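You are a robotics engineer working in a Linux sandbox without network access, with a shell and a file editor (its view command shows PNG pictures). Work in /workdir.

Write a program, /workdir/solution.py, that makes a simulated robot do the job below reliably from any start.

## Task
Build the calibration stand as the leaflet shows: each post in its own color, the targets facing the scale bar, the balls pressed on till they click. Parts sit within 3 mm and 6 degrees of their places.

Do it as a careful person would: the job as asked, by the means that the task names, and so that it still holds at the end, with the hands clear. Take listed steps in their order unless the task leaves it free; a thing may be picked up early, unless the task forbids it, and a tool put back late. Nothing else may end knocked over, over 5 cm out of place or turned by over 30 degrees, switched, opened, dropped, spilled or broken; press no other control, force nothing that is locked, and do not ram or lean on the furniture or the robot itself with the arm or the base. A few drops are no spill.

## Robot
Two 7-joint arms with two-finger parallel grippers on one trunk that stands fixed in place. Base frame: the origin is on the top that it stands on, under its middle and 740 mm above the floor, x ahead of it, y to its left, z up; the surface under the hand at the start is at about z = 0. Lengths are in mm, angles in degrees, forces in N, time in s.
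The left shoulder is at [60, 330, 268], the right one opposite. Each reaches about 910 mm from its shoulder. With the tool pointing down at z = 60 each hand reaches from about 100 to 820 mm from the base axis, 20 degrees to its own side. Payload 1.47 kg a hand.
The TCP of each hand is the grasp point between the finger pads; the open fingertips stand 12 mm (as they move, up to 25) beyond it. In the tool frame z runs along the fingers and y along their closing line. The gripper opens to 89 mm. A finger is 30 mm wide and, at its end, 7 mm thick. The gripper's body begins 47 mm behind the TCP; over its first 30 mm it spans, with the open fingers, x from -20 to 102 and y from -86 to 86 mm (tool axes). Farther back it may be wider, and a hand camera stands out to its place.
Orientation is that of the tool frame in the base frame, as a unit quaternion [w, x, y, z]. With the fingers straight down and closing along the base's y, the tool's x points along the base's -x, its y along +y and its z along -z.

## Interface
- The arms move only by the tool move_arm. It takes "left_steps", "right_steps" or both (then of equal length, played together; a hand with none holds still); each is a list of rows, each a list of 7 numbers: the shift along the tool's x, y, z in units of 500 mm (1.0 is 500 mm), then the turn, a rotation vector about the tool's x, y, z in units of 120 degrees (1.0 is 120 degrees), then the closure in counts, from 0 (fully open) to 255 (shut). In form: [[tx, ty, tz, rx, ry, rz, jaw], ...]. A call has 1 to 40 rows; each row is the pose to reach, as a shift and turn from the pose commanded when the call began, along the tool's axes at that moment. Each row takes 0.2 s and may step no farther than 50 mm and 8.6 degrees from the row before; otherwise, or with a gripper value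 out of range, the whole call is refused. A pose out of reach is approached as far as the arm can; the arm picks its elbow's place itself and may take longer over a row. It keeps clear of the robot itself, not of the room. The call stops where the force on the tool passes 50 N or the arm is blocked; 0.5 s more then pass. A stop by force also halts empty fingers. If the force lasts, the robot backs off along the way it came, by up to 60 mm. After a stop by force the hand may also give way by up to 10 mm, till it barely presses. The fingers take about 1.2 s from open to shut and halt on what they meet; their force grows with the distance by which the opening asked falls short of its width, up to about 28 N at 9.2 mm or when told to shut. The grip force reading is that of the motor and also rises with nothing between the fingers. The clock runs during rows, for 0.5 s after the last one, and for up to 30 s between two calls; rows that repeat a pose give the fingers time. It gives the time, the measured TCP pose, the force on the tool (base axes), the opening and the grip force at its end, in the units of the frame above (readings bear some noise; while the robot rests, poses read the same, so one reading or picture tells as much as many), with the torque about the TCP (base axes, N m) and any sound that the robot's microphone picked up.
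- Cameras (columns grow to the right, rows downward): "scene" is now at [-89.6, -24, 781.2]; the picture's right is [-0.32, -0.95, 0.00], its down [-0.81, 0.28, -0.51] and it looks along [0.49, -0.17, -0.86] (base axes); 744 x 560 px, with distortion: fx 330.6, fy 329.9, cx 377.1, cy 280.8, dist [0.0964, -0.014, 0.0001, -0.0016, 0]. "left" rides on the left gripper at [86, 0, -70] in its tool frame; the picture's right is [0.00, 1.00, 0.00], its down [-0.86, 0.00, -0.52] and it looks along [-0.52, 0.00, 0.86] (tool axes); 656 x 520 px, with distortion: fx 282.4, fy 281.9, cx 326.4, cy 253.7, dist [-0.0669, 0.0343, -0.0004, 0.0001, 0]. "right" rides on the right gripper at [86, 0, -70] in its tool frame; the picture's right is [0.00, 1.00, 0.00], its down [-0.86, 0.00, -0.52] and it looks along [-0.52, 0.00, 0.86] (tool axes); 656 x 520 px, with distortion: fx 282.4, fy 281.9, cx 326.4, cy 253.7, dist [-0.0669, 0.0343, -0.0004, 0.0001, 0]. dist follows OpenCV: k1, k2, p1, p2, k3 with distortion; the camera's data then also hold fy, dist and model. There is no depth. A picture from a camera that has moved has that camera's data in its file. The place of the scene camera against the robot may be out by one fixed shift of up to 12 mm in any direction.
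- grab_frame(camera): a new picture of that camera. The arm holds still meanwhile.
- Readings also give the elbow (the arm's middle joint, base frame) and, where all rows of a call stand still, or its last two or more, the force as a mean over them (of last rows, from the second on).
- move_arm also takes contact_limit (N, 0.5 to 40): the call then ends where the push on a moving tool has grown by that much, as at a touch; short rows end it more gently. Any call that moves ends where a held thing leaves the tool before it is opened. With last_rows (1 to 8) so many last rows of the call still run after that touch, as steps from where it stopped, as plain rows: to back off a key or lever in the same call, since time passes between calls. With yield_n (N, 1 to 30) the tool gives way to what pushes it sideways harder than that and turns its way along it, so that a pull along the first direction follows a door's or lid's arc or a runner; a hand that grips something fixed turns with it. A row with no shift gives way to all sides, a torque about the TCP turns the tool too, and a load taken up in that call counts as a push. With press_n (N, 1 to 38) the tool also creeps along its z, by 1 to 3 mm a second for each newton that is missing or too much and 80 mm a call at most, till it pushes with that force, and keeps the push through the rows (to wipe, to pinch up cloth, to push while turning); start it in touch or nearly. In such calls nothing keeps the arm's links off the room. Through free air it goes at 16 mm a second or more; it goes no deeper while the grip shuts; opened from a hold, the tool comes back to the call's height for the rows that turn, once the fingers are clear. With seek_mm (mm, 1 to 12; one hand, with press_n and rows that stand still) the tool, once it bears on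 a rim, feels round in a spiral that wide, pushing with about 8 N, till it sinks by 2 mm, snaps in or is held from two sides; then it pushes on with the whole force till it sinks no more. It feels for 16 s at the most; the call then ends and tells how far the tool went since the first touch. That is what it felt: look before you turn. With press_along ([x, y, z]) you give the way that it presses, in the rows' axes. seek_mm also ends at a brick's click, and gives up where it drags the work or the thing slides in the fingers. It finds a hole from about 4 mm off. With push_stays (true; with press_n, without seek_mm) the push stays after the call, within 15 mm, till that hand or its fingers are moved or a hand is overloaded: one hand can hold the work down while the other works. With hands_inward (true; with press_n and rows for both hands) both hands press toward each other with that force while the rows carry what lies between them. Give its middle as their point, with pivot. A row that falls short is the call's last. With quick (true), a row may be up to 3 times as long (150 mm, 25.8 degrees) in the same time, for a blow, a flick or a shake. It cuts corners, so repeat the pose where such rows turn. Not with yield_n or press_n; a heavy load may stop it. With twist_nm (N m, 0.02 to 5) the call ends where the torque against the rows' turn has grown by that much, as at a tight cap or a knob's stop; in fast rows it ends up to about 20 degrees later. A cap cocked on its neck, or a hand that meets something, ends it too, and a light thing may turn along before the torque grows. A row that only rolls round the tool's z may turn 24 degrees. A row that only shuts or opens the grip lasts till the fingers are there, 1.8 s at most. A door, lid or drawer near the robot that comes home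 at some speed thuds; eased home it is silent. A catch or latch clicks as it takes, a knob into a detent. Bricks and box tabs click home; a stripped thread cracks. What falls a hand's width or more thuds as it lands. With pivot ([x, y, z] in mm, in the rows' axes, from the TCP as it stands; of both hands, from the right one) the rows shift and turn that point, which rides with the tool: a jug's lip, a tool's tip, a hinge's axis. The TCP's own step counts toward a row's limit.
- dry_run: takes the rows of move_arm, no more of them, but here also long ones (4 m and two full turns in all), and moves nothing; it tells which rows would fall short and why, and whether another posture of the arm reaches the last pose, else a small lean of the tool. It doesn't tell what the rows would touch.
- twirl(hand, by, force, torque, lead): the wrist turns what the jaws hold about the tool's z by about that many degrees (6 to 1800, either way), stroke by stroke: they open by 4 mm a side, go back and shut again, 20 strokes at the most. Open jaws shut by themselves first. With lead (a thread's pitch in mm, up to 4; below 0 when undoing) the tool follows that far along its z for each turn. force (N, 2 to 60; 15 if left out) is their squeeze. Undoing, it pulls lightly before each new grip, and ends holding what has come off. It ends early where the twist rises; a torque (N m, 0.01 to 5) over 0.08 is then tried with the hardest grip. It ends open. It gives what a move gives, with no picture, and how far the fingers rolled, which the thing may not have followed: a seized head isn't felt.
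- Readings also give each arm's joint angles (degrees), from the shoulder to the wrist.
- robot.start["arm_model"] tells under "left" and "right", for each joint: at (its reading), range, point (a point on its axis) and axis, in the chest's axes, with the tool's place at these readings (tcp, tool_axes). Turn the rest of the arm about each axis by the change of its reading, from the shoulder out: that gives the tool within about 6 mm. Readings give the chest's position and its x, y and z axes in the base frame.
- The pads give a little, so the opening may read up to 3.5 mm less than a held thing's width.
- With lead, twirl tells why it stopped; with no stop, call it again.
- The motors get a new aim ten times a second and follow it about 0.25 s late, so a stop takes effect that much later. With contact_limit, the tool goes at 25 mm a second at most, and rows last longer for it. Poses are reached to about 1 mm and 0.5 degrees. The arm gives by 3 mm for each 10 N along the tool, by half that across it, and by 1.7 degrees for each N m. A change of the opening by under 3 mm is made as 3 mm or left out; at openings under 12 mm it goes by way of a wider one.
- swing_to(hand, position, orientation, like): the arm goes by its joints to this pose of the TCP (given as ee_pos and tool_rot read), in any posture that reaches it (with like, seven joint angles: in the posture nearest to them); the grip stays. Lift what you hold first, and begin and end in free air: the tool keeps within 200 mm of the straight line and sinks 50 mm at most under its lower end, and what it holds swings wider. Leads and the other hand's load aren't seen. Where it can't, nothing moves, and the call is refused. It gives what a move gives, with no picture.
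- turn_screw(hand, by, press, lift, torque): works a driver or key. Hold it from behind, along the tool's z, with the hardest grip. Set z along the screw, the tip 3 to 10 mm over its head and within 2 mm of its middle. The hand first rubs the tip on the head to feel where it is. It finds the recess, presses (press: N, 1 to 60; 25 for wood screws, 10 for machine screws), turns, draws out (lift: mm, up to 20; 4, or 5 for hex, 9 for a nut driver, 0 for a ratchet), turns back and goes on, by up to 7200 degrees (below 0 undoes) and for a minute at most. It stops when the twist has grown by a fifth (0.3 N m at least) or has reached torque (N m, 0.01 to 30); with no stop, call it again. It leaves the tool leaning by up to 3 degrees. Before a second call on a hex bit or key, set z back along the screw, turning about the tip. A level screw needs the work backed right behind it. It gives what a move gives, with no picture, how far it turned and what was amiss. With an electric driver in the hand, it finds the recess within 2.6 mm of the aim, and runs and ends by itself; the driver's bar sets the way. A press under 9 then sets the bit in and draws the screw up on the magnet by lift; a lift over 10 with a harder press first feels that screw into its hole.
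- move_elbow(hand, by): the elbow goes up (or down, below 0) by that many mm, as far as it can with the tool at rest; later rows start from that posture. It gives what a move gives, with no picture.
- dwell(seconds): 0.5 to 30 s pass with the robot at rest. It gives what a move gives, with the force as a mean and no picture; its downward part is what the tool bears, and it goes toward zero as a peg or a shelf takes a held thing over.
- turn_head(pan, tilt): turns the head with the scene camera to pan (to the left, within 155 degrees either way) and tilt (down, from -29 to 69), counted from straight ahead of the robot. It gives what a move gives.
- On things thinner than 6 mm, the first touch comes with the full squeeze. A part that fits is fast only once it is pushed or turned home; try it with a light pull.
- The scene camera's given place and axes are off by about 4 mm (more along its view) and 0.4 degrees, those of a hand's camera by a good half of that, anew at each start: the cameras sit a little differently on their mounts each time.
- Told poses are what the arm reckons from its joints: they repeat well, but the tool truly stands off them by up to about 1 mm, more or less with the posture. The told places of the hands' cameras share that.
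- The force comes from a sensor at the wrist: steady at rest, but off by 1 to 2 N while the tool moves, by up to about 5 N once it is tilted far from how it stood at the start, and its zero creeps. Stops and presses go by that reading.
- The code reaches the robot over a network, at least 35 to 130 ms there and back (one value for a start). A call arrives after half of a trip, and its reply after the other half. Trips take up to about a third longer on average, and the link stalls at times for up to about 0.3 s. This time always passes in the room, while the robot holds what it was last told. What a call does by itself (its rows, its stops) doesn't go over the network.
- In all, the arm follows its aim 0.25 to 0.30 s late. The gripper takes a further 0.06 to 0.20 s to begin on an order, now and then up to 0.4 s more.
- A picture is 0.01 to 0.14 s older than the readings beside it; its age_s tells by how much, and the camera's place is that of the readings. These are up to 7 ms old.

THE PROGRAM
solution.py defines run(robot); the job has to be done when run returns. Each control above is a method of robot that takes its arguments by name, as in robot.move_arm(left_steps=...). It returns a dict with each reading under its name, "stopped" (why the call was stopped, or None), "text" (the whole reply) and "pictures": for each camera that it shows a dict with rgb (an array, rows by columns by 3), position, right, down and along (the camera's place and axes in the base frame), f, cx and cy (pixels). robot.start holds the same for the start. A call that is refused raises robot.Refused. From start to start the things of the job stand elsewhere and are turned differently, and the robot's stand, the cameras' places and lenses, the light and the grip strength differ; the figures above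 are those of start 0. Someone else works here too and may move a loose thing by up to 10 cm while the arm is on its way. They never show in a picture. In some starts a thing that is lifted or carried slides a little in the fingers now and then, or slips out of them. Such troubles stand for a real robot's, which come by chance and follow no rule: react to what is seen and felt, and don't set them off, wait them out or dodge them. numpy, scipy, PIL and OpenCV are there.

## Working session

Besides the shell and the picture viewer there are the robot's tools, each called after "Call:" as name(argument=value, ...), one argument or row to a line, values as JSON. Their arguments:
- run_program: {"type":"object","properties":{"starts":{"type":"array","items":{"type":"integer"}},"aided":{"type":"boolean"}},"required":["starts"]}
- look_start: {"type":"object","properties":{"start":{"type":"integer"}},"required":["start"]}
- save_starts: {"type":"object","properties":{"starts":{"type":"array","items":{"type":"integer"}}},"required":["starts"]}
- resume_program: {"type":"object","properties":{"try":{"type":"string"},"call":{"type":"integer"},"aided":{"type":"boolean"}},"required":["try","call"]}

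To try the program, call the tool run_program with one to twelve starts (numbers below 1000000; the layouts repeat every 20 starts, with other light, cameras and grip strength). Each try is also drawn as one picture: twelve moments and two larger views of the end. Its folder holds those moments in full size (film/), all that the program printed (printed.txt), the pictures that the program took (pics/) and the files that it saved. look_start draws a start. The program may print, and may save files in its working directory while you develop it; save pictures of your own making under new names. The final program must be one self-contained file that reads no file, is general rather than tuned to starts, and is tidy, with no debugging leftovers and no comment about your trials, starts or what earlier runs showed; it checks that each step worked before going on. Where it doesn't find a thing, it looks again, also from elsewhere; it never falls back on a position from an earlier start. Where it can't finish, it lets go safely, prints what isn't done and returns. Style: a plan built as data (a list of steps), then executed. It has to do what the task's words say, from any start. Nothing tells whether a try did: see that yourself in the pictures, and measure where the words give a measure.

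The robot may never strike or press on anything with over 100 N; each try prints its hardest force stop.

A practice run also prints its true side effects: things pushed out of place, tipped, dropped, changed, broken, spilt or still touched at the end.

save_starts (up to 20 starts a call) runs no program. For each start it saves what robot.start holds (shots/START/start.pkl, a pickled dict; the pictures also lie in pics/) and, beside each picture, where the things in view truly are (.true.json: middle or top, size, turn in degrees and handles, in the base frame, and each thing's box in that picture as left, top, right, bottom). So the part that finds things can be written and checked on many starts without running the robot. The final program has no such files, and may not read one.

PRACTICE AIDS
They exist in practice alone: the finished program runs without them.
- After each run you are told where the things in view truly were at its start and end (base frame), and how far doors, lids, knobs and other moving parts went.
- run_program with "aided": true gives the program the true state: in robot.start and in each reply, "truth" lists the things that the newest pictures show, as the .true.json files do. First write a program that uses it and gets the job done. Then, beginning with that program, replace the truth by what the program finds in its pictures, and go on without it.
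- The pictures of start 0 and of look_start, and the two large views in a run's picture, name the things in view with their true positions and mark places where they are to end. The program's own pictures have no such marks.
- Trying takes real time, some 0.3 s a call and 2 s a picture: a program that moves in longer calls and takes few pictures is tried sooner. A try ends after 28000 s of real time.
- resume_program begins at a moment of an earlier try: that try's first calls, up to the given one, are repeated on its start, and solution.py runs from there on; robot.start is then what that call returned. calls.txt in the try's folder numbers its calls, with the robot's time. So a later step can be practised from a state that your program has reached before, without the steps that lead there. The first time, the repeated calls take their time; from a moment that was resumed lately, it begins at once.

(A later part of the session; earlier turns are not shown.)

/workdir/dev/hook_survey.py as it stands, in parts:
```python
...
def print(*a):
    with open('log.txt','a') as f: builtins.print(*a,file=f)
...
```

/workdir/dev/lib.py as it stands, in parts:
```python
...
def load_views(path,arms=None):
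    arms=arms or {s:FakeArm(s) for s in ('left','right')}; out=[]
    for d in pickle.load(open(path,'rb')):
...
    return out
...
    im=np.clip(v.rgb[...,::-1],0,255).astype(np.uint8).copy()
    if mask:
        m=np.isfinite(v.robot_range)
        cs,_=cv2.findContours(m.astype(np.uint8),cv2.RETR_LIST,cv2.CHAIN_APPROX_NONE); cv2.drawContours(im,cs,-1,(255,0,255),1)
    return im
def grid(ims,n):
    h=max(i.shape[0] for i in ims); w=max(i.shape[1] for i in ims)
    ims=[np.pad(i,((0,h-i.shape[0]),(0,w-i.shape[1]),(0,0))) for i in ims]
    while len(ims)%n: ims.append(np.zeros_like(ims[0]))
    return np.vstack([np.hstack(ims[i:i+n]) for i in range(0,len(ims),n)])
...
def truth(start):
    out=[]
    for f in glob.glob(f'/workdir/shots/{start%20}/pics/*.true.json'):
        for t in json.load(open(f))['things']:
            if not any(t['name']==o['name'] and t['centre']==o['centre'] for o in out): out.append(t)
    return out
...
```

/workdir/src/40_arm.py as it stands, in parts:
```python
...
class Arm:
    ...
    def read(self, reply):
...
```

```bash
cd /workdir && cat src/40_arm.py src/50_world.py src/60_grasp.py
```

```text
# ---------------------------------------------------------------- the arms

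MAX_OPENING = 88.9
HEAD_POLE = [rod(0, 0, (0, 90), 52, 'black'), rod(0, 0, (90, 115), 78, 'black'),
             rod(0, 0, (0, 760), 35, 'black').moved(Pose((0, 0, 110), spin(Y, -10)))]
# Capsules round the right arm's links, stretched upright, from its shoulder: link, two ends, radius.
LIMBS = [(0, (0, 0, -262), (0, 0, 0), 48), (0, (0, -15, 0), (0, 40, 0), 48),
         (1, (0, 85, 0), (0, 85, 130), 44), (1, (0, 85, 130), (0, 0, 130), 46),
         (2, (0, 0, 160), (0, 0, 220), 44), (2, (20, 0, 255), (52, 0, 293), 46),
         (3, (52, -35, 293), (52, -75, 293), 44), (3, (-15, -55, 310), (-25, 0, 420), 46),
         (4, (-25, 0, 460), (-25, 0, 510), 42), (4, (-25, -25, 545), (-25, -55, 635), 36),
         (5, (-25, 0, 635), (-101, 0, 635), 42), (5, (-101, 0, 675), (-101, 0, 730), 39)]
SELF_GAP = 20.0


def fingertip(opening):
    """How far the fingertips stand beyond the TCP."""
    return np.sqrt(55.0 ** 2 - (opening / 2 - 9) ** 2) - 30.0


def hand_beads(opening):
    """Spheres (x, y, z, radius) that cover the gripper and its camera, in the tool frame."""
    tip, half = fingertip(opening), opening / 2
    beads = [(3, y, -68, 24) for y in (-28, 0, 28)] + [(2, y, -100, 30) for y in (-22, 22)]
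    beads += [(0, y, -135, 37) for y in (-14, 14)] + [(91, 0, -77, 19), (65, 0, -100, 10), (45, 0, -115, 12)]
    for side in (-1, 1):
        for x, back in itertools.product((-14.5, -5, 5, 14.5), (1, 10, 20, 32)):
            beads += [(x, side * (half + y), tip - back, 1) for y in (1, 6.5 + 0.15 * back)]
        beads += [(x, side * (half + 10), tip - 44, 12) for x in (-5, 5)]
        beads += [(0, side * (half + 24), tip - 56, 12), (0, side * (half + 31), tip - 70, 12)]
    return np.array(beads, float)


def thing_beads(shape):
    """Spheres that cover a part, in its own frame."""
    beads = []
    for solid in shape:
        h = solid.half
        if solid.kind == 'ball':
            beads.append(np.r_[solid.pose.p, h[0]][None])
        elif h.min() > 1:
            radius = h.min() if solid.kind == 'rod' else 1.0
            axes = [np.linspace(radius - a, a - radius, 1 + int(np.ceil((a - radius) / 6))) for a in h]
            centres = solid.pose(np.array(list(itertools.product(*axes))))
            beads.append(np.c_[centres, np.full(len(centres), radius)])
    return np.vstack(beads)


def gap_to(solids, centres, radii):
    """Least gap between spheres and solids, over the last axis of the spheres."""
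    return (distance_to([s for s in solids if s.half.min() > 0.5], centres) - radii).min(-1)


def gap_between(a, a_radii, b, b_radii):
    squares = (a ** 2).sum(-1)[..., None] + (b ** 2).sum(-1)[..., None, :] - 2 * a @ np.swapaxes(b, -1, -2)
    return (np.sqrt(np.maximum(squares, 0)) - a_radii[:, None] - b_radii).min((-1, -2))


class Chain:
    """Kinematics of one arm, from the model that the robot gives."""

    def __init__(self, model, chest):
        back, points, axes = Pose(chest), [], []
        for point, axis, at in zip(np.array(model['point']), model['axis'], model['at']):
            points.append(back(point))
            axes.append(np.round(back.R @ axis))
            back = back @ Pose(point, spin(axis, -at)) @ Pose(-point)
        self.points, self.axes = np.array(points), np.array(axes)
        self.tool = Pose(back(model['tcp']), np.round(back.R @ np.array(model['tool_axes']).T))
        self.low, self.high = np.array(model['range']).T
        self.shoulder = self.points[1]
        beads = [(link, *(self.shoulder + point * [1, self.axes[0, 2], 1]), radius) for link, a, b, radius in LIMBS
                 for point in np.linspace(a, b, 1 + int(np.ceil(norm(np.subtract(a, b)) / 45)))]
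        beads = np.array(beads)
        self.links, self.centres, self.radii = beads[:, 0].astype(int), beads[:, 1:4], beads[:, 4]

    def forward(self, postures):
        """For each posture: the centres of the links' spheres, the TCP and the tool's axes."""
        q = np.atleast_2d(postures)
        turn, shift = np.tile(EYE, (len(q), 1, 1)), np.zeros((len(q), 3))
        centres = np.zeros((len(q), len(self.links), 3))
        for i, (point, axis) in enumerate(zip(self.points, self.axes)):
            step = spin(axis, q[:, i])
            shift = shift + np.einsum('nij,nj->ni', turn, point - step @ point)
            turn = turn @ step
            centres[:, self.links == i] = self.centres[self.links == i] @ turn.transpose(0, 2, 1) + shift[:, None]
        return centres, turn @ self.tool.p + shift, turn @ self.tool.R

    def pose(self, posture):
        _, p, R = self.forward(posture)
        return Pose(p[0], R[0])

    def postures(self, pose, step=3.0):
        """All postures that reach a pose, in closed form for each angle of the last joint."""
        P, A = self.points, self.axes
        q7 = np.arange(self.low[6] + 1, self.high[6], step)
        hand = pose @ self.tool.inverse()
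        link6 = hand.R @ spin(A[6], -q7)
        reach = hand(P[6]) + link6 @ (P[5] - P[6]) - self.shoulder
        upper, fore = P[3] - P[1], P[5] - P[3]
        bend = ((reach ** 2).sum(1) - upper @ upper - fore @ fore) / (2 * norm(upper) * norm(fore))
        keep = np.abs(bend) < 1
        if not keep.any():
            return np.zeros((0, 7))
        q7, link6, u = q7[keep], link6[keep], unit(reach[keep])
        q4 = np.degrees(np.arccos(bend[keep]) + np.arctan2(upper[0], upper[2]) - np.arctan2(fore[0], fore[2]))
        elbow = spin(Y, q4)
        u0 = unit(upper + elbow @ fore)
        v0 = np.cross(Y, u0)
        lean = (link6[:, :, 1] * u).sum(1)
        across = link6[:, :, 1] - lean[:, None] * u
        cosine = -lean * (elbow[:, :, 2] * u0).sum(1) / ((elbow[:, :, 2] * v0).sum(1) * (norm(across) + 1e-9))
        sine, found = np.sqrt(np.clip(1 - cosine ** 2, 0, 1)), []
        for side, s in itertools.product((1, -1), (1, -1)):
            v = cosine[:, None] * unit(across) + side * sine[:, None] * np.cross(u, unit(across))
            link3 = np.stack([u, v, np.cross(u, v)], 2) @ np.stack([u0, v0, np.cross(u0, v0)], 1)
            wrist = (link3 @ elbow).transpose(0, 2, 1) @ link6
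            q1 = np.arctan2(s * link3[:, 1, 2], s * link3[:, 0, 2]) * A[0, 2]
            q2 = s * np.arccos(np.clip(link3[:, 2, 2], -1, 1))
            q3 = np.arctan2(s * link3[:, 2, 1], -s * link3[:, 2, 0]) * A[2, 2]
            q5 = np.arctan2(-wrist[:, 0, 1], wrist[:, 1, 1]) * A[4, 2]
            q6 = np.arctan2(-wrist[:, 2, 0], wrist[:, 2, 2])
            found.append(np.c_[np.degrees(np.c_[q1, q2, q3]), q4, np.degrees(np.c_[q5, q6]), q7][np.abs(cosine) < 1])
        q = np.vstack(found)
        return q[self.slack(q) > 3]

    def slack(self, q):
        return np.minimum(q - self.low, self.high - q).min(-1)

    def strain(self, q):
        """Small for postures with the elbow up, away from the joints' ends and from singular ones."""
        return ((q[:, 2] / 70) ** 2 + (q[:, 4] / 80) ** 2 + (np.maximum(0, 22 - self.slack(q)) / 9) ** 2
                + (np.maximum(0, 20 - np.abs(q[:, 5])) / 10) ** 2 + (np.maximum(0, 50 - q[:, 3]) / 12) ** 2)


class Arm:
    """One arm: its readings, where it can go, and its moves."""

    def __init__(self, robot, side, world):
        self.robot, self.side, self.world, self.other = robot, side, world, None
        self.chain = Chain(robot.start['arm_model'][side], np.array(robot.start['chest position']))
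        self.camera_error, self.calibrated = np.zeros(6), False
        self.jaw, self.load, self.grip, self.parked = 0, None, None, False
        self.held_opening = 0.0
        self.random = np.random.default_rng(0)
        self.read(robot.start)
        camera = robot.start['pictures'][side]
        axes = Rotation.from_matrix(np.array([camera['right'], camera['down'], camera['along']]).T).as_matrix()
        self.mount = self.pose.inverse() @ Pose(camera['position'], axes)

    def read(self, reply):
        w, *xyz = reply[self.side + '_tool_rot']
        self.pose = Pose(reply[self.side + '_ee_pos'], Rotation.from_quat([*xyz, w]).as_matrix())
        self.posture = np.array(reply[self.side + '_joint angles'])
        self.force = np.array(reply[self.side + '_force'])
        self.opening = reply[self.side + '_opening']
        if self.load:
            self.load.pose = self.pose @ self.grip
        return reply

    # -- clearance

    def beads(self, opening=None):
        """Spheres round the hand and what it holds, in the tool frame."""
        beads = hand_beads(self.opening if opening is None else opening)
        if self.load:
            held = thing_beads(self.load.shape)
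            beads = np.vstack([beads, np.c_[self.grip(held[:, :3]), held[:, 3]]])
        return beads

    def body(self):
        """Centres and radii of spheres round the whole arm as it stands."""
        beads = self.beads()
        beads = beads[beads[:, 3] > 3]
        centres = np.vstack([self.chain.forward(self.posture)[0][0], self.pose(beads[:, :3])])
        return centres, np.r_[self.chain.radii, beads[:, 3]]

    def gaps(self, postures, beads, room):
        """For each posture: the gaps from the links to the room, the hand to the room, and the robot to itself."""
        links, radii = self.chain.links, self.chain.radii
        centres, p, R = self.chain.forward(postures)
        hand = beads[:, :3] @ R.transpose(0, 2, 1) + p[:, None]
        bulk = (beads[:, 3] > 3) | (np.arange(len(beads)) % 5 == 0)
        moving = np.concatenate([centres[:, links >= 1], hand[:, bulk]], 1)
        sizes = np.r_[radii[links >= 1], beads[bulk, 3]]
        order = np.r_[links[links >= 1], np.full(bulk.sum(), 7)]
        own = [gap_between(moving, sizes, *self.other.body()), gap_to(HEAD_POLE, moving, sizes) + 10]
        for far, near, allowance in ((4, 1, 0), (5, 2, 0), (7, 4, 10)):
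            own.append(allowance + gap_between(moving[:, order >= far], sizes[order >= far],
                                               centres[:, links <= near], radii[links <= near]))
        limbs = gap_to(room, centres[:, links >= 2], radii[links >= 2])
        return limbs, gap_to(room, hand, beads[:, 3]), np.min(own, 0)

    def reach(self, poses, beads=None, room=None):
        """The best posture for the first of some nearby poses that leads on to the others, and its cost."""
        beads = self.beads() if beads is None else beads
        room = self.world.room(self.load) if room is None else room
        first = last = None
        for pose in poses:
            q = self.chain.postures(pose)
            if last is not None and len(q):
                apart = np.abs(last[:, None] - q).max(-1)
                near = apart.min(1) < 40
                q, first, cost = q[apart.argmin(1)[near]], first[near], cost[near]
            if not len(q):
                return None, np.inf
            if last is None:
                first = q = q[np.argsort(self.chain.strain(q))[:70]]
                cost = np.abs(q - self.posture).max(1) / 500
            limbs, _, own = self.gaps(q, beads, room)
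            cost = cost + (self.chain.strain(q) + (np.maximum(0, 45 - own) / 12) ** 2
                           + (np.maximum(0, 60 - limbs) / 20) ** 2) / len(poses)
            clear = (limbs > 25) & (own > SELF_GAP)
            if not clear.any():
                return None, np.inf
            first, last, cost = first[clear], q[clear], cost[clear]
        return first[cost.argmin()], cost.min()

    # -- routes through free air

    def sweep_is_clear(self, a, b, beads, room):
        """Whether the arm may go straight, by its joints, from one posture to another."""
        shares = np.linspace(0, 1, 6 + int(np.abs(b - a).max() / 4))
        q = a + shares[:, None] * (b - a)
        p = self.chain.forward(q)[1]
        if norm(p - p[0] - shares[:, None] * (p[-1] - p[0])).max() > 150 or p[:, 2].min() < p[[0, -1], 2].min() - 30:
            return False
        gone = np.minimum(shares, 1 - shares) * norm(p[-1] - p[0])
        for gap, wanted, gain in zip(self.gaps(q, beads, room), (35, 35, SELF_GAP + 4), (0, 0.1, 0)):
            if (gap < np.minimum(wanted, gap[[0, -1]].min() - 2 + gain * gone)).any():
                return False
        return True

    def lifted(self, posture, height):
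        q = self.chain.postures(self.chain.pose(posture).shifted(height * Z))
        return [q[np.abs(q - posture).sum(1).argmin()]] if len(q) else []

    def route(self, goal, roam):
        """Postures to pass on the way to the goal: straight, over the top, or by way of random high places."""
        beads, room = self.beads(), self.world.room(self.load)
        nodes = [self.posture, goal]
        for end, height in itertools.product(nodes[:2], (70, 150, 250)):
            nodes += self.lifted(end, height)
        for _ in range(roam):
            pose = Pose(self.random.uniform((180, -380, 200), (500, 380, 520)) + Y * self.chain.shoulder[1],
                        pointing(self.random.uniform(-180, 180), self.random.uniform(-25, 25)))
            posture = self.reach([pose], beads, room)[0]
            if posture is not None and gap_to(room, pose(beads[:, :3]), beads[:, 3]) > 40:
                nodes.append(posture)
        q = np.array(nodes)
        costs, checked = np.abs(q[:, None] - q).max(-1) + 50, set()
        for _ in range(400):
            before = dijkstra(costs, indices=0, return_predecessors=True)[1]
            if before[1] < 0:
                break
            path = [1]
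            while path[0]:
                path.insert(0, before[path[0]])
            for edge in zip(path, path[1:]):
                if edge not in checked and not self.sweep_is_clear(q[edge[0]], q[edge[1]], beads, room):
                    costs[edge] = costs[edge[::-1]] = np.inf
                    break
                checked.add(edge)
            else:
                return q[path[1:]]
        return None

    def travel(self, pose, posture):
        """Swings to a pose in the given posture."""
        for roam in (0, 25, 60):
            route = self.route(posture, roam)
            if route is None:
                continue
            try:
                for stop in route[:-1]:
                    self.swing(self.chain.pose(stop), stop)
                self.swing(pose, posture)
                return self.settle(self.robot.dwell(seconds=0.5))
            except self.robot.Refused:
                continue
        raise Trouble(f'the {self.side} arm has no clear way')

    def swing(self, pose, posture):
        *xyz, w = Rotation.from_matrix(pose.R).as_quat().tolist()
        reply = self.settle(self.robot.swing_to(hand=self.side, position=pose.p.tolist(), orientation=[w, *xyz],
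                                                like=posture.tolist()))
        if reply['stopped']:
            raise Trouble(f"the {self.side} arm was stopped: {reply['stopped']}")

    def park(self):
        """Takes the hand high and out to its own side."""
        if self.parked:
            return
        side = np.sign(self.chain.shoulder[1])
        poses = [Pose((230, 620 * side, 400), pointing(yaw * side)) for yaw in (-90, -135, 180, -45)]
        pose, (posture, _) = min(((pose, self.reach([pose])) for pose in poses), key=lambda o: o[1][1])
        if posture is None:
            raise Trouble(f'the {self.side} arm has no place to wait')
        self.travel(pose, posture)
        self.parked = True

    # -- straight moves

    def rows(self, poses, stride):
        """Rows for move_arm that lead through some poses and rest at the last."""
        rows, here = [], np.zeros(6)
        for pose in poses:
            way = self.pose.step_to(pose) - here
            count = int(np.ceil(max(norm(way[:3]) / stride, norm(way[3:]) / 5, 1)))
            rows += [here + way * k / count for k in range(1, count + 1)]
            here = here + way
        if len(rows) > 38:
            return self.rows(poses, 1.3 * stride)
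        return [[*(row / np.repeat([500, 120], 3)).tolist(), self.jaw] for row in rows + [here] * 2]

    def play(self, rows, **options):
        return self.settle(self.robot.move_arm(**{self.side + '_steps': rows}, **options))

    def can_slide(self, goal):
        return 'short' not in self.robot.dry_run(**{self.side + '_steps': self.rows([goal], 40)})['text']

    def slide(self, goal, stride=20.0, via=(), **options):
        """Moves the tool straight to a pose and lets it settle."""
        return self.play(self.rows([*via, goal], stride), **options)

    def stay(self, count, **options):
        return self.play([[0.0] * 6 + [self.jaw]] * count, **options)

    def set_opening(self, opening):
        jaw = int(np.clip(round(255 * (1 - opening / MAX_OPENING)), 0, 255))
        if jaw != self.jaw:
            self.jaw = jaw
            self.stay(3)

    def settle(self, reply):
        """Takes in a move's readings and notices when the load is gone."""
        self.parked = False
        self.read(reply)
        if self.load and self.opening < self.held_opening - 4:
            part, self.load = self.load, None
            part.lost = True
            raise Trouble(f'the {part.name} slipped out of the fingers')
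        return reply

    def picture(self):
        return View(self.robot.grab_frame(camera=self.side)['pictures'][self.side], self)


# ---------------------------------------------------------------- what stands where

TABLE = box((-2000, 2000), (-2000, 2000), (-100, 0), 'wood')
WALL = box((780, 900), (-2000, 2000), (0, 2000), 'wood')
UNSEEN = box((230, 800), (-900, 900), (0, 275), 'wood')


class World:
    """The things on the table, as last seen."""

    def __init__(self):
        self.plate = Thing('plate', 'plate', plate_shape())
        self.rack = Thing('rack', 'rack', rack_shape())
        self.strip = Thing('peg strip', 'strip', strip_shape())
        self.leaflet = Thing('leaflet', 'leaflet', leaflet_shape())
        self.parts = [Thing('scale bar', 'bar', bar_shape())]
        self.parts += [Thing(f'{colour} post', 'post', post_shape(colour)) for colour in SOCKETS]
        self.parts += [Thing('target', 'target', target_shape()) for _ in SLOTS]
        self.parts += [Thing('ball', 'ball', ball_shape()) for _ in SOCKETS]
        self.things = [self.leaflet, self.plate, self.rack, self.strip] + self.parts
        self.clutter = [UNSEEN]

    def solids(self, skip=None):
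        return [s for t in self.things if t.pose and t is not skip and not t.lost for s in t.solids()]

    def room(self, skip=None):
        """All that an arm has to keep clear of."""
        return [TABLE, WALL] + self.clutter + self.solids(skip)

    def floor_under(self, point):
        """The height of the table or of the board that lies on it there."""
        for board, top in ((self.plate, PLATE_TOP), (self.rack, RACK_TOP), (self.strip, RACK_TOP)):
            if board.pose and (np.abs(board.pose.local(point))[:2] < board.shape[0].half[:2]).all():
                return top
        return 0.0

    def move_plate(self, pose):
        change = pose @ self.plate.pose.inverse()
        for thing in [self.plate] + [p for p in self.parts if p.seated]:
            thing.pose = change @ thing.pose


# ---------------------------------------------------------------- choosing how to carry a part

HOVER = 65.0
PITCHES = (0, -12, 12, -24, 24, -35, 35, -45, 45, -56, 56)


def holds(part):
    """Where a part can be held: the point, the closing axis (None if round), the width, the bite and a cost."""
    if part.kind == 'bar':
        return [((x, 0, 6), axis, width, 12, abs(x) / 25) for x in (0, -20, 20, -40, 40)
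                for axis, width in ((Y, 24), (Z, 12))]
    if part.kind == 'target':
        return [((0, 0, 52), Y, 49.2, 14, 0), ((0, 0, 52), X, 6, 14, 2.5)]
    if part.kind == 'post':
        return [((0, 0, 2 * part.shape[0].half[2] - 18), None, 14, 18, 0)]
    return [((0, 0, 0), None, 38, 13, 0)]


def closing_lines(part, axis):
    if axis is not None:
        line = part.pose.R @ axis
        return [line, -line] if abs(line[2]) < 0.3 else []
    axis = part.pose.R[:, 2]
    if abs(axis[2]) > 0.98:
        return unit(np.cross(axis, spin(Z, np.arange(0, 360, 15)) @ X))
    return [unit(np.cross(axis, Z)) * side for side in (-1, 1)]


@dataclass
class Grasp:
    tool: Pose
    point: np.ndarray
    width: float
    opening: float
    cost: float


def grasps(part, world):
    """Tool poses that close on a part from above, with the fingertips just clear of what it lies on."""
    for point, axis, width, bite, cost in holds(part):
        at, tip = part.pose(point), fingertip(width)
        allowed = at[2] - world.floor_under(at) - 1.7
        for line, pitch in itertools.product(closing_lines(part, axis), PITCHES):
            down = unit(line[2] * line - Z)
            R = np.c_[np.cross(line, down), line, down] @ spin(Y, -pitch)
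            corner = np.array([15.5 * np.clip(pitch / 12, -1, 1), 0, tip])
            inward = np.array([0, 0, tip - bite]) - corner
            contact = corner + inward * np.clip(allowed / (R @ inward)[2], 0, 1)
            for play, price in ((8, 0), (4, 1)):
                yield Grasp(Pose(at - R @ contact, R), contact, width, width + 2 * play,
                            cost + price + (pitch / 25) ** 2)


def crowding(tool, beads, room):
    """The cost of how near the hand comes to things on its way down to a pose."""
    centres = tool(beads[:, :3]) + np.array([0, 12, 30, HOVER])[:, None, None] * Z
    near = [s for s in room if s.half.min() > 0.5 and s.distance(tool.p) < 260]
    gaps = np.array([(s.distance(centres) - beads[:, 3]).min() for s in near])
    return np.inf if gaps.min() < 0.8 else (np.maximum(0, 7 - gaps) ** 2).sum() / 12


@dataclass
class Carry:
    arm: Arm
    grasp: Grasp
    goal: Pose
    cost: float


def plan_carry(arm, part, goals, lift, shunned):
    """The cheapest way for one arm to bring a part to one of some goals; lift is the height it arrives at."""
    world, known = arm.world, {}
    room = world.room(part)

    def cost_at(tool, opening, height):
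        key = (opening, height, *np.round(tool.p), *np.round(tool.R.ravel(), 2))
        if key not in known:
            beads = hand_beads(opening)
            known[key] = crowding(tool, beads, room)
            if known[key] < np.inf:
                known[key] += arm.reach([tool.shifted(height * Z), tool], beads, room)[1]
        return known[key]

    pairs = []
    for grasp in grasps(part, world):
        if any(side == arm.side and norm(tool.step_to(grasp.tool)) < 10 for side, tool in shunned):
            continue
        grip = part.pose.inverse() @ grasp.tool
        leans = angle(np.array([goal.R for goal in goals]) @ grip.R[:, 2], -Z)
        pairs += [(grasp.cost + (lean / 25) ** 2, grasp, grip, goal) for lean, goal in zip(leans, goals) if lean < 60]
    best = None
    for cost, grasp, grip, goal in sorted(pairs, key=lambda pair: pair[0]):
        if best and cost > best.cost - 0.5:
            break
        cost += cost_at(grasp.tool, grasp.opening, HOVER)
        if cost < (best.cost if best else np.inf):
            cost += cost_at(goal @ grip, grasp.opening, lift)
            if cost < (best.cost if best else np.inf):
                best = Carry(arm, grasp, goal, cost)
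    return best
```

```bash
cd /workdir && cat src/70_build.py dev/spy.py dev/hook_aided.py dev/hook_survey.py dev/lib.py dev/ov.py dev/t_find0.py build.sh
```

```text
# ---------------------------------------------------------------- the job

@dataclass
class Step:
    """Put a part on its seat, given in the plate's frame; it is guided over its last `depth` mm."""
    title: str
    part: str
    seat: Pose
    depth: float
    turns: tuple = (0,)
    press: float = 0.0


ANY_TURN = tuple(range(0, 360, 15))
PLAN = [Step('scale bar on its pins', 'scale bar', flat(PIN_X, 0, SEAT_HEIGHT, 90), PIN_TOP - SEAT_HEIGHT, (0, 180))]
PLAN += [Step(f'target in the {side} slot, facing the bar', 'target', flat(*SLOTS[side], SEAT_HEIGHT),
              SLOT_TOP - SEAT_HEIGHT) for side in ('right', 'left')]
PLAN += [Step(f'{colour} post in its socket', f'{colour} post', flat(*SOCKETS[colour], SEAT_HEIGHT),
              SOCKET_TOP - SEAT_HEIGHT, ANY_TURN) for colour in ('yellow', 'blue', 'red')]
PLAN += [Step(f'ball on the {colour} post', 'ball',
              flat(*SOCKETS[colour], SEAT_HEIGHT + POST_LENGTHS[colour] - TIP_LENGTH + BALL_HEIGHT),
              TIP_LENGTH, ANY_TURN, press=26) for colour in ('red', 'blue', 'yellow')]

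ON_SUPPORT = (6, 6, 0.3, 0.2, 0.2, 6)


class Builder:
    def __init__(self, robot):
        self.world = World()
        self.arms = [Arm(robot, side, self.world) for side in ('left', 'right')]
        self.arms[0].other, self.arms[1].other = self.arms[::-1]
        self.shunned = []

    # -- looking

    def viewpoints(self, arm, point, distance):
        """Poses, with their postures, from which the hand's camera sees a point well; the easiest come first."""
        found = []
        for yaw, pitch in itertools.product(range(0, 360, 30), (0, 15, -15)):
            R = pointing(yaw, pitch)
            pose = Pose(point - R @ (arm.mount.p + distance * (spin(Y, -17) @ Z)), R)
            beads = arm.beads()
            if gap_to(self.world.room(), pose(beads[:, :3]), beads[:, 3]) > 25:
                posture, cost = arm.reach([pose])
                if posture is not None:
                    found.append((cost + abs(pitch) / 15, pose, posture))
        return [entry[1:] for entry in sorted(found, key=lambda entry: entry[0])]

    def look_round(self, arm, point, distances):
        """Pictures of a point, each from another side."""
        arm.other.park()
        arm.set_opening(MAX_OPENING)
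        sides = []
        for distance in distances:
            options = self.viewpoints(arm, point, distance)
            if options:
                pose, posture = max(options[:16], key=lambda option: min(
                    [angle(option[0].R[:, 0], side) for side in sides] + [100]))
                arm.travel(pose, posture)
                sides.append(pose.R[:, 0])
                yield arm.picture()

    def calibrate(self, arm):
        """Works out how the hand's camera really sits, from views of the plate."""
        plate = self.world.plate
        views = list(self.look_round(arm, plate.middle, (300, 220, 220, 260)))
        match = fit(plate, views, self.world.solids(plate), (5, 5, 0.01, 0.01, 0.01, 3), (8, 5, 3, 2, 1, 1),
                    calibrate=True)
        note('calibrate', arm.side, match, arm.camera_error)
        if match.share < 0.5:
            raise Trouble('the plate is not where it was')
        self.world.move_plate(match.pose)
        arm.calibrated = True

    def sight(self, thing, view, spread, reaches=(7, 4, 2.5, 1.5, 1), frame=None):
        match = fit(thing, [view], self.world.solids(thing), spread, reaches, frame=frame)
        note('sight', thing, view, match)
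        return match

    # -- one part

    def choose(self, step, goals):
        parts = [p for p in self.world.parts if p.name == step.part and not p.seated and not p.lost]
        for part in sorted(parts, key=lambda p: norm(p.middle - goals[0].p)):
            arms = sorted(self.arms, key=lambda a: norm(a.chain.shoulder - part.middle - Y * (120 if part.kind in ('post', 'target') else -60)))
            for arm in arms:
                arm.other.park()
                carry = plan_carry(arm, part, goals, step.depth + 50, self.shunned)
                if carry:
                    return part, carry
        raise Trouble(f'no way to take the {step.part}')

    def pick(self, part, carry):
        arm, grasp = carry.arm, carry.grasp
        grip = grasp.tool.inverse() @ part.pose
        arm.set_opening(grasp.opening)
        hover = grasp.tool.shifted(HOVER * Z)
        posture, _ = arm.reach([hover, grasp.tool], room=self.world.room(part))
        arm.travel(hover, posture)
        match = self.sight(part, arm.picture(), ON_SUPPORT)
        if match.share < 0.45:
            part.lost = True
            raise Trouble(f'the {part.name} is not where it was')
        part.pose = match.pose
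        tool = part.pose @ grip.inverse()
        if not arm.can_slide(tool):
            self.shunned.append((arm.side, grasp.tool))
            raise Trouble(f'the {part.name} is out of reach this way')
        arm.slide(tool.shifted(45 * Z))
        if arm.slide(tool, 5, contact_limit=8)['stopped'] and norm(arm.pose.p - tool.p) > 2.5:
            arm.slide(hover)
            part.lost = True
            raise Trouble(f'the fingers met something above the {part.name}')
        arm.set_opening(0)
        match = self.sight(part, arm.picture(), (3, 3, 0.3, 0.3, 0.3, 4), (4, 2.5, 1.5, 1))
        if abs(arm.opening - grasp.width + 1.5) > 4:
            arm.set_opening(grasp.opening)
            arm.slide(hover)
            part.lost = True
            raise Trouble(f'the fingers missed the {part.name}')
        part.pose = match.pose
        arm.load, arm.grip, arm.held_opening = part, arm.pose.inverse() @ part.pose, arm.opening
        arm.slide(arm.pose.shifted(HOVER * Z), 10)

    def aim(self, arm, step, carry):
        """Looks at the part in the fingers and at the plate, and gives the tool's pose that seats the part."""
        part, plate, view = arm.load, self.world.plate, arm.picture()
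        match = self.sight(plate, view, (3, 3, 0.3, 0.05, 0.05, 1.5), (4, 2.5, 1.5, 1))
        if match.share > 0.5 and match.seen > 60:
            self.world.move_plate(match.pose)
        match = self.sight(part, view, (1, 1, 3, 1, 3, 1), (6, 4, 2.5, 1.5, 1), frame=arm.pose @ Pose(carry.grasp.point))
        if match.share > 0.45:
            part.pose, arm.grip = match.pose, arm.pose.inverse() @ match.pose
        seat = plate.pose @ step.seat
        if len(step.turns) > 2:
            axis = np.cross(part.pose.R[:, 2], Z)
            goal = Pose(seat.p, spin(axis, angle(part.pose.R[:, 2], Z)) @ part.pose.R)
        else:
            goal = min((seat @ flat(0, 0, 0, turn) for turn in step.turns),
                       key=lambda pose: norm(pose.step_to(part.pose)[3:]))
        return goal @ arm.grip.inverse()

    def place(self, step, carry):
        arm = carry.arm
        part, tool = arm.load, carry.goal @ arm.grip.inverse()
        above = tool.shifted((step.depth + 50) * Z)
        posture, _ = arm.reach([above, tool])
        if posture is None:
            raise Trouble('no posture')
        arm.travel(above, posture)
        tool = self.aim(arm, step, carry)
        arm.slide(tool.shifted((step.depth + 8) * Z), 8, contact_limit=6)
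        tool = self.aim(arm, step, carry)
        reply = arm.slide(tool.shifted(-1.5 * Z), 2.5, via=[tool.shifted((step.depth + 6) * Z)] * 2, contact_limit=6)
        note('insert', arm.pose.p - tool.p, arm.force, reply['text'][:0])
        if step.press:
            reply = arm.stay(10, press_n=step.press, press_along=(-arm.pose.R[2]).tolist())
            note('press', arm.pose.p - tool.p, arm.force)
        elif arm.pose.p[2] - tool.p[2] > 2:
            reply = arm.stay(5, press_n=10, seek_mm=4, press_along=(-arm.pose.R[2]).tolist())
            note('seek', arm.pose.p - tool.p, arm.force)
        arm.load = None
        arm.set_opening(carry.grasp.opening)
        part.pose, part.seated = tool @ arm.grip, True
        arm.slide(arm.pose.shifted(HOVER * Z), 15)
        self.sight(part, arm.picture(), (2, 2, 3, 2, 2, 2))

    def perform(self, step):
        goals = [self.world.plate.pose @ step.seat @ flat(0, 0, 0, turn) for turn in step.turns]
        part, carry = self.choose(step, goals)
        note('carry', step.title, carry.arm.side, carry.grasp.tool, carry.goal @ part.pose.inverse() @ carry.grasp.tool, round(carry.cost, 1))
        if not carry.arm.calibrated:
            self.calibrate(carry.arm)
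        self.pick(part, carry)
        self.place(step, carry)


import pickle,time,builtins,traceback,re
np.set_printoptions(precision=2,suppress=True,linewidth=200)
SHOTS=[]
def show(a):
    if isinstance(a,Pose): return f'{a.p} z{a.R[:,2]} yaw{heading(a.R[:,0]):.1f}'
    if isinstance(a,Match): return f'{show(a.pose)} seen {a.seen} share {a.share:.2f}'
    if isinstance(a,Thing): return f'{a.name}'
    if isinstance(a,View): return f'#{a.number}'
    return str(a)
def note(*a):
    with open('log.txt','a') as f:
        extra=''
        if a[0]=='sight': extra=f'  step {a[1].pose.step_to(a[3].pose)}'
        builtins.print(*[show(x) for x in a],extra,file=f)
def pose_t(p): return None if p is None else (p.p,p.R)
_picture=Arm.picture
def picture(self):
    v=_picture(self); v.number=self.robot.n
    d={k:x for k,x in v.__dict__.items() if k not in('fingers','tones')}; d['arm']=self.side; d['told']=pose_t(v.told); d['tool']=pose_t(v.tool); d['mount']=1
    d['rgb']=np.clip(v.rgb*.8+.5,0,255).astype(np.uint8); d['gain']=1/.8; d['robot_range']=np.clip(np.nan_to_num(v.robot_range/4,posinf=255),0,255).astype(np.uint8); d['error']=self.camera_error.copy()
    d['world']=[(pose_t(t.pose),t.lost,t.seated) for t in self.world.things]; d['load']=self.load and self.world.things.index(self.load); d['truth']=self.robot.truth
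    if self.load and self.robot.truth:
        T=self.robot.truth; T=T['things'] if isinstance(T,dict) else T
        t=min(T,key=lambda t:norm(np.array(t['centre'])-self.load.middle)+1000*(self.load.name.split()[-1] not in t['name']))
        note('   held truly',t['name'],self.pose.local(t['centre']),'tilt',t.get('tilt'),'yaw',t['yaw'])
    pickle.dump(d,open(f'view{v.number:03d}.pkl','wb')); return v
Arm.picture=picture
class Spy:
    def __init__(s,r): s.r=r; s.start=r.start; s.Refused=r.Refused; s.last=r.start; s.n=0; s.truth=r.start.get('truth'); s.seen={}
    def __getattr__(s,n):
        def f(**k):
            s.n+=1
            try: o=getattr(s.r,n)(**k)
            except s.r.Refused as e: note('REFUSED',n,e); raise
            h=k.get('hand') or ('left' if 'left_steps' in k else 'right' if 'right_steps' in k else None)
            opts={a:b for a,b in k.items() if a in('contact_limit','press_n','seek_mm','yield_n')}
            if h and 'time' in o and n!='dry_run':
                rest=[l for l in o['text'].split('\n') if not re.match(r'(time|left|right|chest|head|stopped)',l)]
                note(f' [{s.n}] t{o["time"]:.0f}',n,h[0],opts or '',o[h+'_ee_pos'],'F',o[h+'_force'],'op',o[h+'_opening'],o[h+'_grip_force'],
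                     ('off%.0f'%np.abs(np.array(o[h+'_joint angles'])-k['like']).max()) if 'like' in k else '',*(['STOP:',re.sub(r'stopped in|\(.*hand\)|; the commanded.*','',o['stopped'])[:150]] if o['stopped'] else []),' | '.join(rest)[:300])
            if n=='dry_run' and 'short' in o['text']: note(' dry',o['text'][:300])
            if o.get('truth'): s.truth=o['truth']
            if 'time' in o: s.last=o
            return o
        return f
def things_of(t): return t['things'] if isinstance(t,dict) else t
def set_from_truth(w,T,only_lost=False):
    for t in things_of(T):
        c=np.array(t['centre'],float); n=t['name']
        def put(names,pose):
            cands=[p for p in w.parts if p.name==names]
            if any(p.pose and not p.lost and norm(p.pose.p-pose.p)<8 for p in cands): return
            for p in cands:
                if p.pose is None or p.lost: p.pose=pose; p.lost=False; note('truth',p,pose,t); return
        if 'plate' in n and not only_lost:
            w.plate.pose=flat(c[0],c[1]); w.rack.pose=flat(c[0]+20,c[1]+255); w.strip.pose=flat(c[0]+51,c[1]-255)
            w.clutter=[box((540,720),(c[1]-680,c[1]-460),(0,80),'wood'),rod(c[0]+365,c[1]+580,(0,110),50,'wood')]
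        elif n=='leaflet' and not only_lost: w.leaflet.pose=flat(c[0],c[1],0,t['yaw']+90)@flat(-97,0)
        elif n=='scale bar': put(n,flat(c[0],c[1],c[2]-6,t['yaw']))
        elif 'post' in n: put(n,flat(c[0],c[1],t['foot_top_z'][0]))
        elif 'target' in n: put('target',flat(c[0],c[1],t['foot_top_z'][0],t['yaw']+90))
        elif 'ball' in n: put('ball',flat(c[0],c[1],c[2]+5))
def run(robot):
    robot=Spy(robot); b=Builder(robot); note('truth0',robot.truth)
    set_from_truth(b.world,robot.truth)
    for a in b.arms: a.slide(a.pose.shifted(Z*max(0,340-a.pose.p[2])),40)
    try:
      for step in PLAN:
        for k in range(3):
            try: b.perform(step); break
            except Trouble as e:
                note('TROUBLE',e); print('TROUBLE',step.title,e)
                for a in b.arms:
                    if not a.parked:
                        if a.load: raise
                        a.set_opening(80); a.slide(a.pose.shifted(Z*40)); a.picture()
                        robot.grab_frame(camera='scene'); note(robot.truth); set_from_truth(b.world,robot.truth,True)
    except Exception: print(traceback.format_exc())

import pickle,time,builtins
def print(*a):
    with open('log.txt','a') as f: builtins.print(*a,file=f)
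TABLE=box((-2000,2000),(-2000,2000),(-100,0),'wood'); WALL=box((780,900),(-2000,2000),(0,2000),'wood')
class World:
    def room(self,skip=None): return [TABLE,WALL,box((230,800),(-900,900),(0,275),'wood')]
SURVEY=[('right',330,-130,400,0),('right',330,-430,400,-70),('right',430,-480,420,180),('right',430,-200,420,180),
        ('left',330,130,400,0),('left',430,100,420,180),('left',430,380,420,180)]
class Spy:
    def __init__(s,r): s.r=r; s.start=r.start; s.Refused=r.Refused; s.last=r.start
    def __getattr__(s,n):
        def f(**k):
            try: o=getattr(s.r,n)(**k)
            except s.r.Refused as e: print('REFUSED',n,e); raise
            if n=='swing_to':
                h=k['hand']; d=np.abs(np.array(o[h+'_joint angles'])-s.last[h+'_joint angles']).max()
                print(n,h,np.round(k['position']),'d',round(d),'dt',round(o['time']-s.last['time'],1),'off',np.abs(np.array(o[h+'_joint angles'])-k['like']).max().round(1),o[h+'_joint angles'],np.round(k['like']))
            if 'time' in o: s.last=o
            return o
        return f
def run(robot):
    robot=Spy(robot); w=World(); A={s:Arm(robot,s,w) for s in ('left','right')}
    A['left'].other,A['right'].other=A['right'],A['left']
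    views=[View(robot.start['pictures'][s],A[s]) for s in A]
    for a in A.values(): a.slide(a.pose.shifted(Z*max(0,340-a.pose.p[2])),40)
    for s,x,y,z,yaw in SURVEY:
        a=A[s]; pose=Pose((x,y,z),pointing(yaw))
        if not a.other.parked: a.parked=True; a.other.park()
        t=time.process_time(); q,c=a.reach([pose]); t1=time.process_time()
        a.travel(pose,q); views.append(a.picture()); print('cpu',round(t1-t,2),round(time.process_time()-t1,2))
    out=[]
    for v in views:
        d=dict(v.__dict__); d['arm']=v.arm.side; d['told']=(v.told.p,v.told.R); d['tool']=(v.tool.p,v.tool.R); del d['fingers']; d['rgb']=d['rgb'].astype(np.float16); out.append(d)
    pickle.dump(out,open('views.pkl','wb'))
import sys,glob,pickle,json,time,types
for f in sorted(glob.glob('/workdir/src/*.py')): exec(compile(open(f).read(),f,'exec'))
np.set_printoptions(precision=2,suppress=True,linewidth=170)
CAMERA_MOUNT = Pose((86, 0, -70), spin(Y, -31.1) @ spin(Z, 90))
class FakeArm:
    def __init__(s,side): s.side=side; s.camera_error=np.zeros(6); s.calibrated=False
def load_views(path,arms=None):
    arms=arms or {s:FakeArm(s) for s in ('left','right')}; out=[]
    for d in pickle.load(open(path,'rb')):
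        v=View.__new__(View); v.__dict__.update(d); v.arm=arms[d['arm']]; v.told=Pose(*d['told']); v.tool=Pose(*d['tool']); v.told=v.tool@CAMERA_MOUNT if 'mount' not in d else v.told
        v.rgb=d['rgb'].astype(np.float32); v.fingers=finger_solids(v.opening); v.robot_range=np.where(v.hidden,0,np.inf).astype(np.float32); out.append(v)
    return out
def bgr(v,mask=False):
    im=np.clip(v.rgb[...,::-1],0,255).astype(np.uint8).copy()
    if mask:
        m=np.isfinite(v.robot_range)
        cs,_=cv2.findContours(m.astype(np.uint8),cv2.RETR_LIST,cv2.CHAIN_APPROX_NONE); cv2.drawContours(im,cs,-1,(255,0,255),1)
    return im
def grid(ims,n):
    h=max(i.shape[0] for i in ims); w=max(i.shape[1] for i in ims)
    ims=[np.pad(i,((0,h-i.shape[0]),(0,w-i.shape[1]),(0,0))) for i in ims]
    while len(ims)%n: ims.append(np.zeros_like(ims[0]))
    return np.vstack([np.hstack(ims[i:i+n]) for i in range(0,len(ims),n)])
def old_view(run,name,arms):
    o=pickle.load(open(f'/workdir/runs/{run}/{name}.pkl','rb')); side,p=list(o['pictures'].items())[0]
    v=View.__new__(View); v.arm=arms[side]
    U,_,Vt=np.linalg.svd(np.array([p['right'],p['down'],p['along']]).T); v.told=Pose(p['position'],U@Vt)
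    v.focal=np.array([p['f'],p['fy']]); v.centre=np.array([p['cx'],p['cy']]); v.lens=np.array(p['dist'],float); v.rgb=p['rgb'].astype(np.float32)
    v.tool=v.told@CAMERA_MOUNT.inverse(); v.opening=88.9; v.fingers=finger_solids(88.9)
    v.hidden=np.zeros(v.rgb.shape[:2],bool); v.hidden[440:]=True; v.hidden[370:,:200]=True; v.hidden[370:,450:]=True; v.balance(); v.o=o
    return v
def overlay(v,own,others=(),s=2,pad=12,reach=1.5,size=None):
    f=find_edges(v,own,list(others),reach)
    if f is None: return np.zeros((10,10,3),np.uint8)
    P,n,off,plain=f; uv=v.pixels(P)
    allp=v.pixels(np.vstack([q.outline(v.pose.p,3)[0] for q in own]))
    lo=np.clip(allp.min(0).astype(int)-pad,0,[600,480]); hi=np.clip(allp.max(0).astype(int)+pad,lo+10,[656,520])
    if size: s=size/max(hi-lo)
    im=cv2.resize((255*np.clip(v.rgb[lo[1]:hi[1],lo[0]:hi[0],::-1]/255,0,1)**.75).astype(np.uint8),None,fx=s,fy=s,interpolation=cv2.INTER_CUBIC)
    for a,o,p in zip(((uv-lo+.5)*s-.5).round().astype(int),off,plain):
        cv2.circle(im,tuple(int(b) for b in a),1,(0,255,0) if abs(o)<1.2 and p>.15 else (0,0,255),-1)
    return im
def truth(start):
    out=[]
    for f in glob.glob(f'/workdir/shots/{start%20}/pics/*.true.json'):
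        for t in json.load(open(f))['things']:
            if not any(t['name']==o['name'] and t['centre']==o['centre'] for o in out): out.append(t)
    return out
def run_view(run,n,arms=None,camera=False):
    d=pickle.load(open(f'/workdir/runs/{run}/view{n:03d}.pkl','rb')); v=View.__new__(View); v.__dict__.update(d)
    v.arm=arms[d['arm']] if arms else FakeArm(d['arm'])
    if not arms: v.arm.camera_error=d['error']
    v.told=Pose(*d['told']); v.tool=Pose(*d['tool']); v.rgb=d['rgb'].astype(np.float32)*d['gain']; v.fingers=finger_solids(v.opening)
    if 'hidden' in d: v.robot_range=np.where(np.unpackbits(d['hidden'])[:v.rgb.shape[0]*v.rgb.shape[1]].reshape(v.rgb.shape[:2])>0,0,np.inf)
    else: v.robot_range=np.where(d['robot_range']==255,np.inf,d['robot_range']*4.).astype(np.float32)
    if camera:
        p=json.load(open([f for f in sorted(glob.glob(f'/workdir/runs/{run}/pics/*t.json')) if '/000_' not in f][numbers(run).index(n)])); v.told=Pose(p['position'],Rotation.from_matrix(np.array([p['right'],p['down'],p['along']]).T).as_matrix())
    w=World()
    for t,(p,lost,seated) in zip(w.things,d['world']): t.pose=p and Pose(*p); t.lost=lost or not p; t.seated=seated
    w.clutter=[]; v.w=w; v.load=None if d['load'] is None else w.things[d['load']]
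    return v
def numbers(run): return sorted(int(f[-7:-4]) for f in glob.glob(f'/workdir/runs/{run}/view*.pkl'))
exec(open('/workdir/dev/lib.py').read())
# usage: ov.py run n:index ...   (index into world.things; 0 leaflet 1 plate 2 rack 3 strip 4 bar 5 red 6 yellow 7 blue 8,9 targets 10-12 balls; L = load; A = whole picture)
run=sys.argv[1]; ims=[]; size=480
for a in sys.argv[2:]:
    n,i=a.split(':'); v=run_view(run,int(n))
    if i=='A':
        im=bgr(v,False)
        for t in v.w.things:
            if t.pose and not t.lost:
                f=find_edges(v,t.solids(),v.w.solids(t),1.5)
                if f:
                    for u,o,p in zip(v.pixels(f[0]).round().astype(int),f[2],f[3]): cv2.circle(im,tuple(map(int,u)),0,(0,255,0) if abs(o)<1.2 and p>.15 else (0,0,255),-1)
    elif i=='R': im=bgr(v,False)
    else:
        t=v.load if i=='L' else v.w.things[int(i)]
        m=fit(t,[v],v.w.solids(t),(1,1,1,1,1,1),(3,2,1))
        im=overlay(v,t.solids(m.pose),v.w.solids(t),size=size,pad=20)
    cv2.putText(im,a,(4,14),0,.5,(255,255,0),1); ims.append(im)
cv2.imwrite('/workdir/v/a.png',grid(ims,3 if ims[0].shape[1]>600 else 4))
exec(open('/workdir/dev/lib.py').read())
st=int(sys.argv[1]); V=load_views(f'runs/006_start{st}/views.pkl')[2:]
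T=truth(st); c=[t for t in T if 'plate' in t['name']][0]['centre']
table=box((-45,c[0]+515),(c[1]-690,c[1]+690),(-50,0),'wood'); win=((-40,c[0]+515),(c[1]-690,c[1]+690))
t=time.time(); E=[Evidence(v,[],table) for v in V]; print('ev',time.time()-t)
w=World(); rnd=np.random.default_rng(0)
for t_ in T: print(t_['name'],t_['centre'],t_['yaw'],end='; ')
print()
for th in w.things[:4]+[Thing('case','case',case_shape()),Thing('lens','lens',lens_shape())]+w.parts:
    t=time.time(); P=rough_poses(th,E,win,[],rnd); t1=time.time()-t
    sc=lambda p:likeness(th,p.R[None],p(th.shape[0].pose.p)[None],E)[0]
    print(th.name,round(t1,2),*[f'{p(th.shape[0].pose.p).round()} {p.R[:,2].round(1)} {heading(p.R[:,0]):.0f} {sc(p):.2f} |' for p in P[:3]])
    if P:
        th.pose=P[0]
        for e in E: e.add(th.solids())
#!/bin/bash
cd /workdir; cat src/*.py "$@" > solution.py; python3 -c "import ast;ast.parse(open('solution.py').read())" && wc -l solution.py
```

View /workdir/start0/pics/000_scene.png

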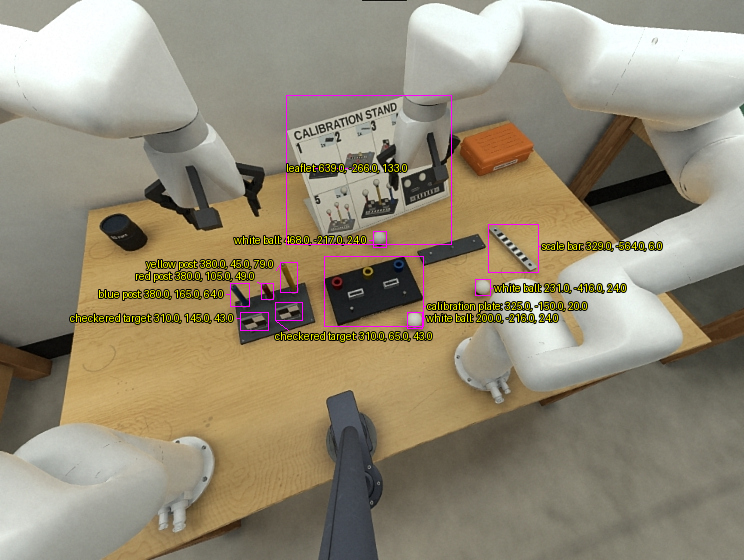

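```bash
cd /workdir && cat > dev/t_sv.py <<'EOF'
exec(open('/workdir/dev/lib.py').read())
st=int(sys.argv[1]); V=load_views(f'runs/006_start{st}/views.pkl')
cv2.imwrite('v/a.png',cv2.resize(grid([bgr(v,True) for v in V],3),None,fx=.75,fy=.75,interpolation=cv2.INTER_AREA))
EOF
python3 dev/t_sv.py 17; python3 - <<'EOF'
exec(open('/workdir/dev/lib.py').read())
for st in range(20):
    T=truth(st); print(st,'; '.join(f"{t['name'].split()[-1][:4]} {t['centre'][0]:.0f},{t['centre'][1]:.0f},{t['centre'][2]:.0f}"+(f" y{t['yaw']:.0f}" if t['name'].split()[-1] in('bar','plate','leaflet') else '') for t in T if t['name'].split()[-1] in('plate','bar','ball','leaflet')))
EOF
```

```text
0 bar 329,-564,6 y11; ball 468,-217,24; ball 231,-416,24; ball 200,-216,24; leaf 639,-266,133 y-83; plat 325,-150,20 y-90
1 bar 172,-332,6 y89; ball 464,-218,24; ball 209,-9,24; ball 429,-349,24; leaf 652,-46,133 y-87; plat 325,-50,20 y-90
2 bar 415,-171,6 y94; ball 403,-77,24; ball 311,-420,33; ball 239,-438,24; plat 275,-100,20 y-90; leaf 621,-152,133 y-79
3 bar 173,-520,6 y14; ball 241,-389,24; ball 167,-386,24; ball 395,-459,33; plat 325,-150,20 y-90; leaf 591,-199,133 y-85
4 bar 183,-52,6 y3; ball 251,-77,17; ball 359,-262,24; ball 249,-116,24; leaf 554,-22,133 y-100; plat 325,100,20 y-90
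5 bar 110,-151,6 y-163; ball 244,-272,24; ball 470,-28,24; ball 316,-224,24; plat 325,-50,20 y-90; leaf 655,42,133 y-78
6 bar 418,-392,6 y-94; ball 451,-155,24; ball 470,24,24; ball 283,-218,24; leaf 637,-17,133 y-83; plat 325,0,20 y-90
7 bar 252,-196,6 y42; ball 477,-91,24; ball 475,-247,24; ball 348,-315,24; leaf 648,150,133 y-85; plat 325,100,20 y-90
8 bar 119,-170,6 y-90; ball 216,-305,24; ball 268,-148,24; ball 495,22,24; plat 325,50,20 y-90; leaf 672,74,133 y-97
9 bar 94,-158,6 y-80; ball 411,-301,24; ball 186,-109,24; ball 358,-58,24; leaf 564,-21,133 y-92; plat 225,50,20 y-90
10 bar 113,-221,6 y-158; ball 442,40,24; ball 414,-171,24; ball 243,-186,24; leaf 586,-53,133 y-90; plat 275,0,20 y-90
11 bar 125,-201,6 y-22; ball 324,-335,33; ball 244,-328,24; ball 393,-92,24; leaf 558,53,133 y-83; plat 275,0,20 y-90
12 bar 355,80,6 y109; ball 368,-116,24; ball 97,22,24; ball 128,-169,24; leaf 542,102,133 y-94; plat 225,100,20 y-90
13 bar 335,-313,6 y173; ball 423,161,24; ball 149,-74,24; ball 215,-65,24; leaf 588,-20,133 y-84; plat 275,100,20 y-90
14 bar 321,-244,6 y-75; ball 189,-301,24; ball 293,-393,24; ball 532,-303,24; leaf 614,26,133 y-106; plat 325,0,20 y-90
15 bar 331,-470,6 y26; ball 423,-32,24; ball 129,-187,24; ball 396,-103,24; leaf 594,-39,133 y-99; plat 275,-50,20 y-90
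16 bar 336,-404,6 y-76; ball 291,-256,24; ball 481,-303,24; ball 298,-181,24; plat 325,0,20 y-90; leaf 622,2,133 y-87
17 bar 222,-299,6 y-79; ball 63,-151,24; ball 93,-219,24; ball 300,-186,33; leaf 556,-11,133 y-71; plat 225,0,20 y-90
18 bar 308,-397,6 y-69; ball 234,-326,24; ball 464,-213,24; plat 325,-150,20 y-90; leaf 649,-126,133 y-86
19 bar 120,-171,6 y54; ball 126,9,24; ball 222,-206,24; ball 289,-318,24; leaf 524,27,133 y-78; plat 275,100,20 y-90
```

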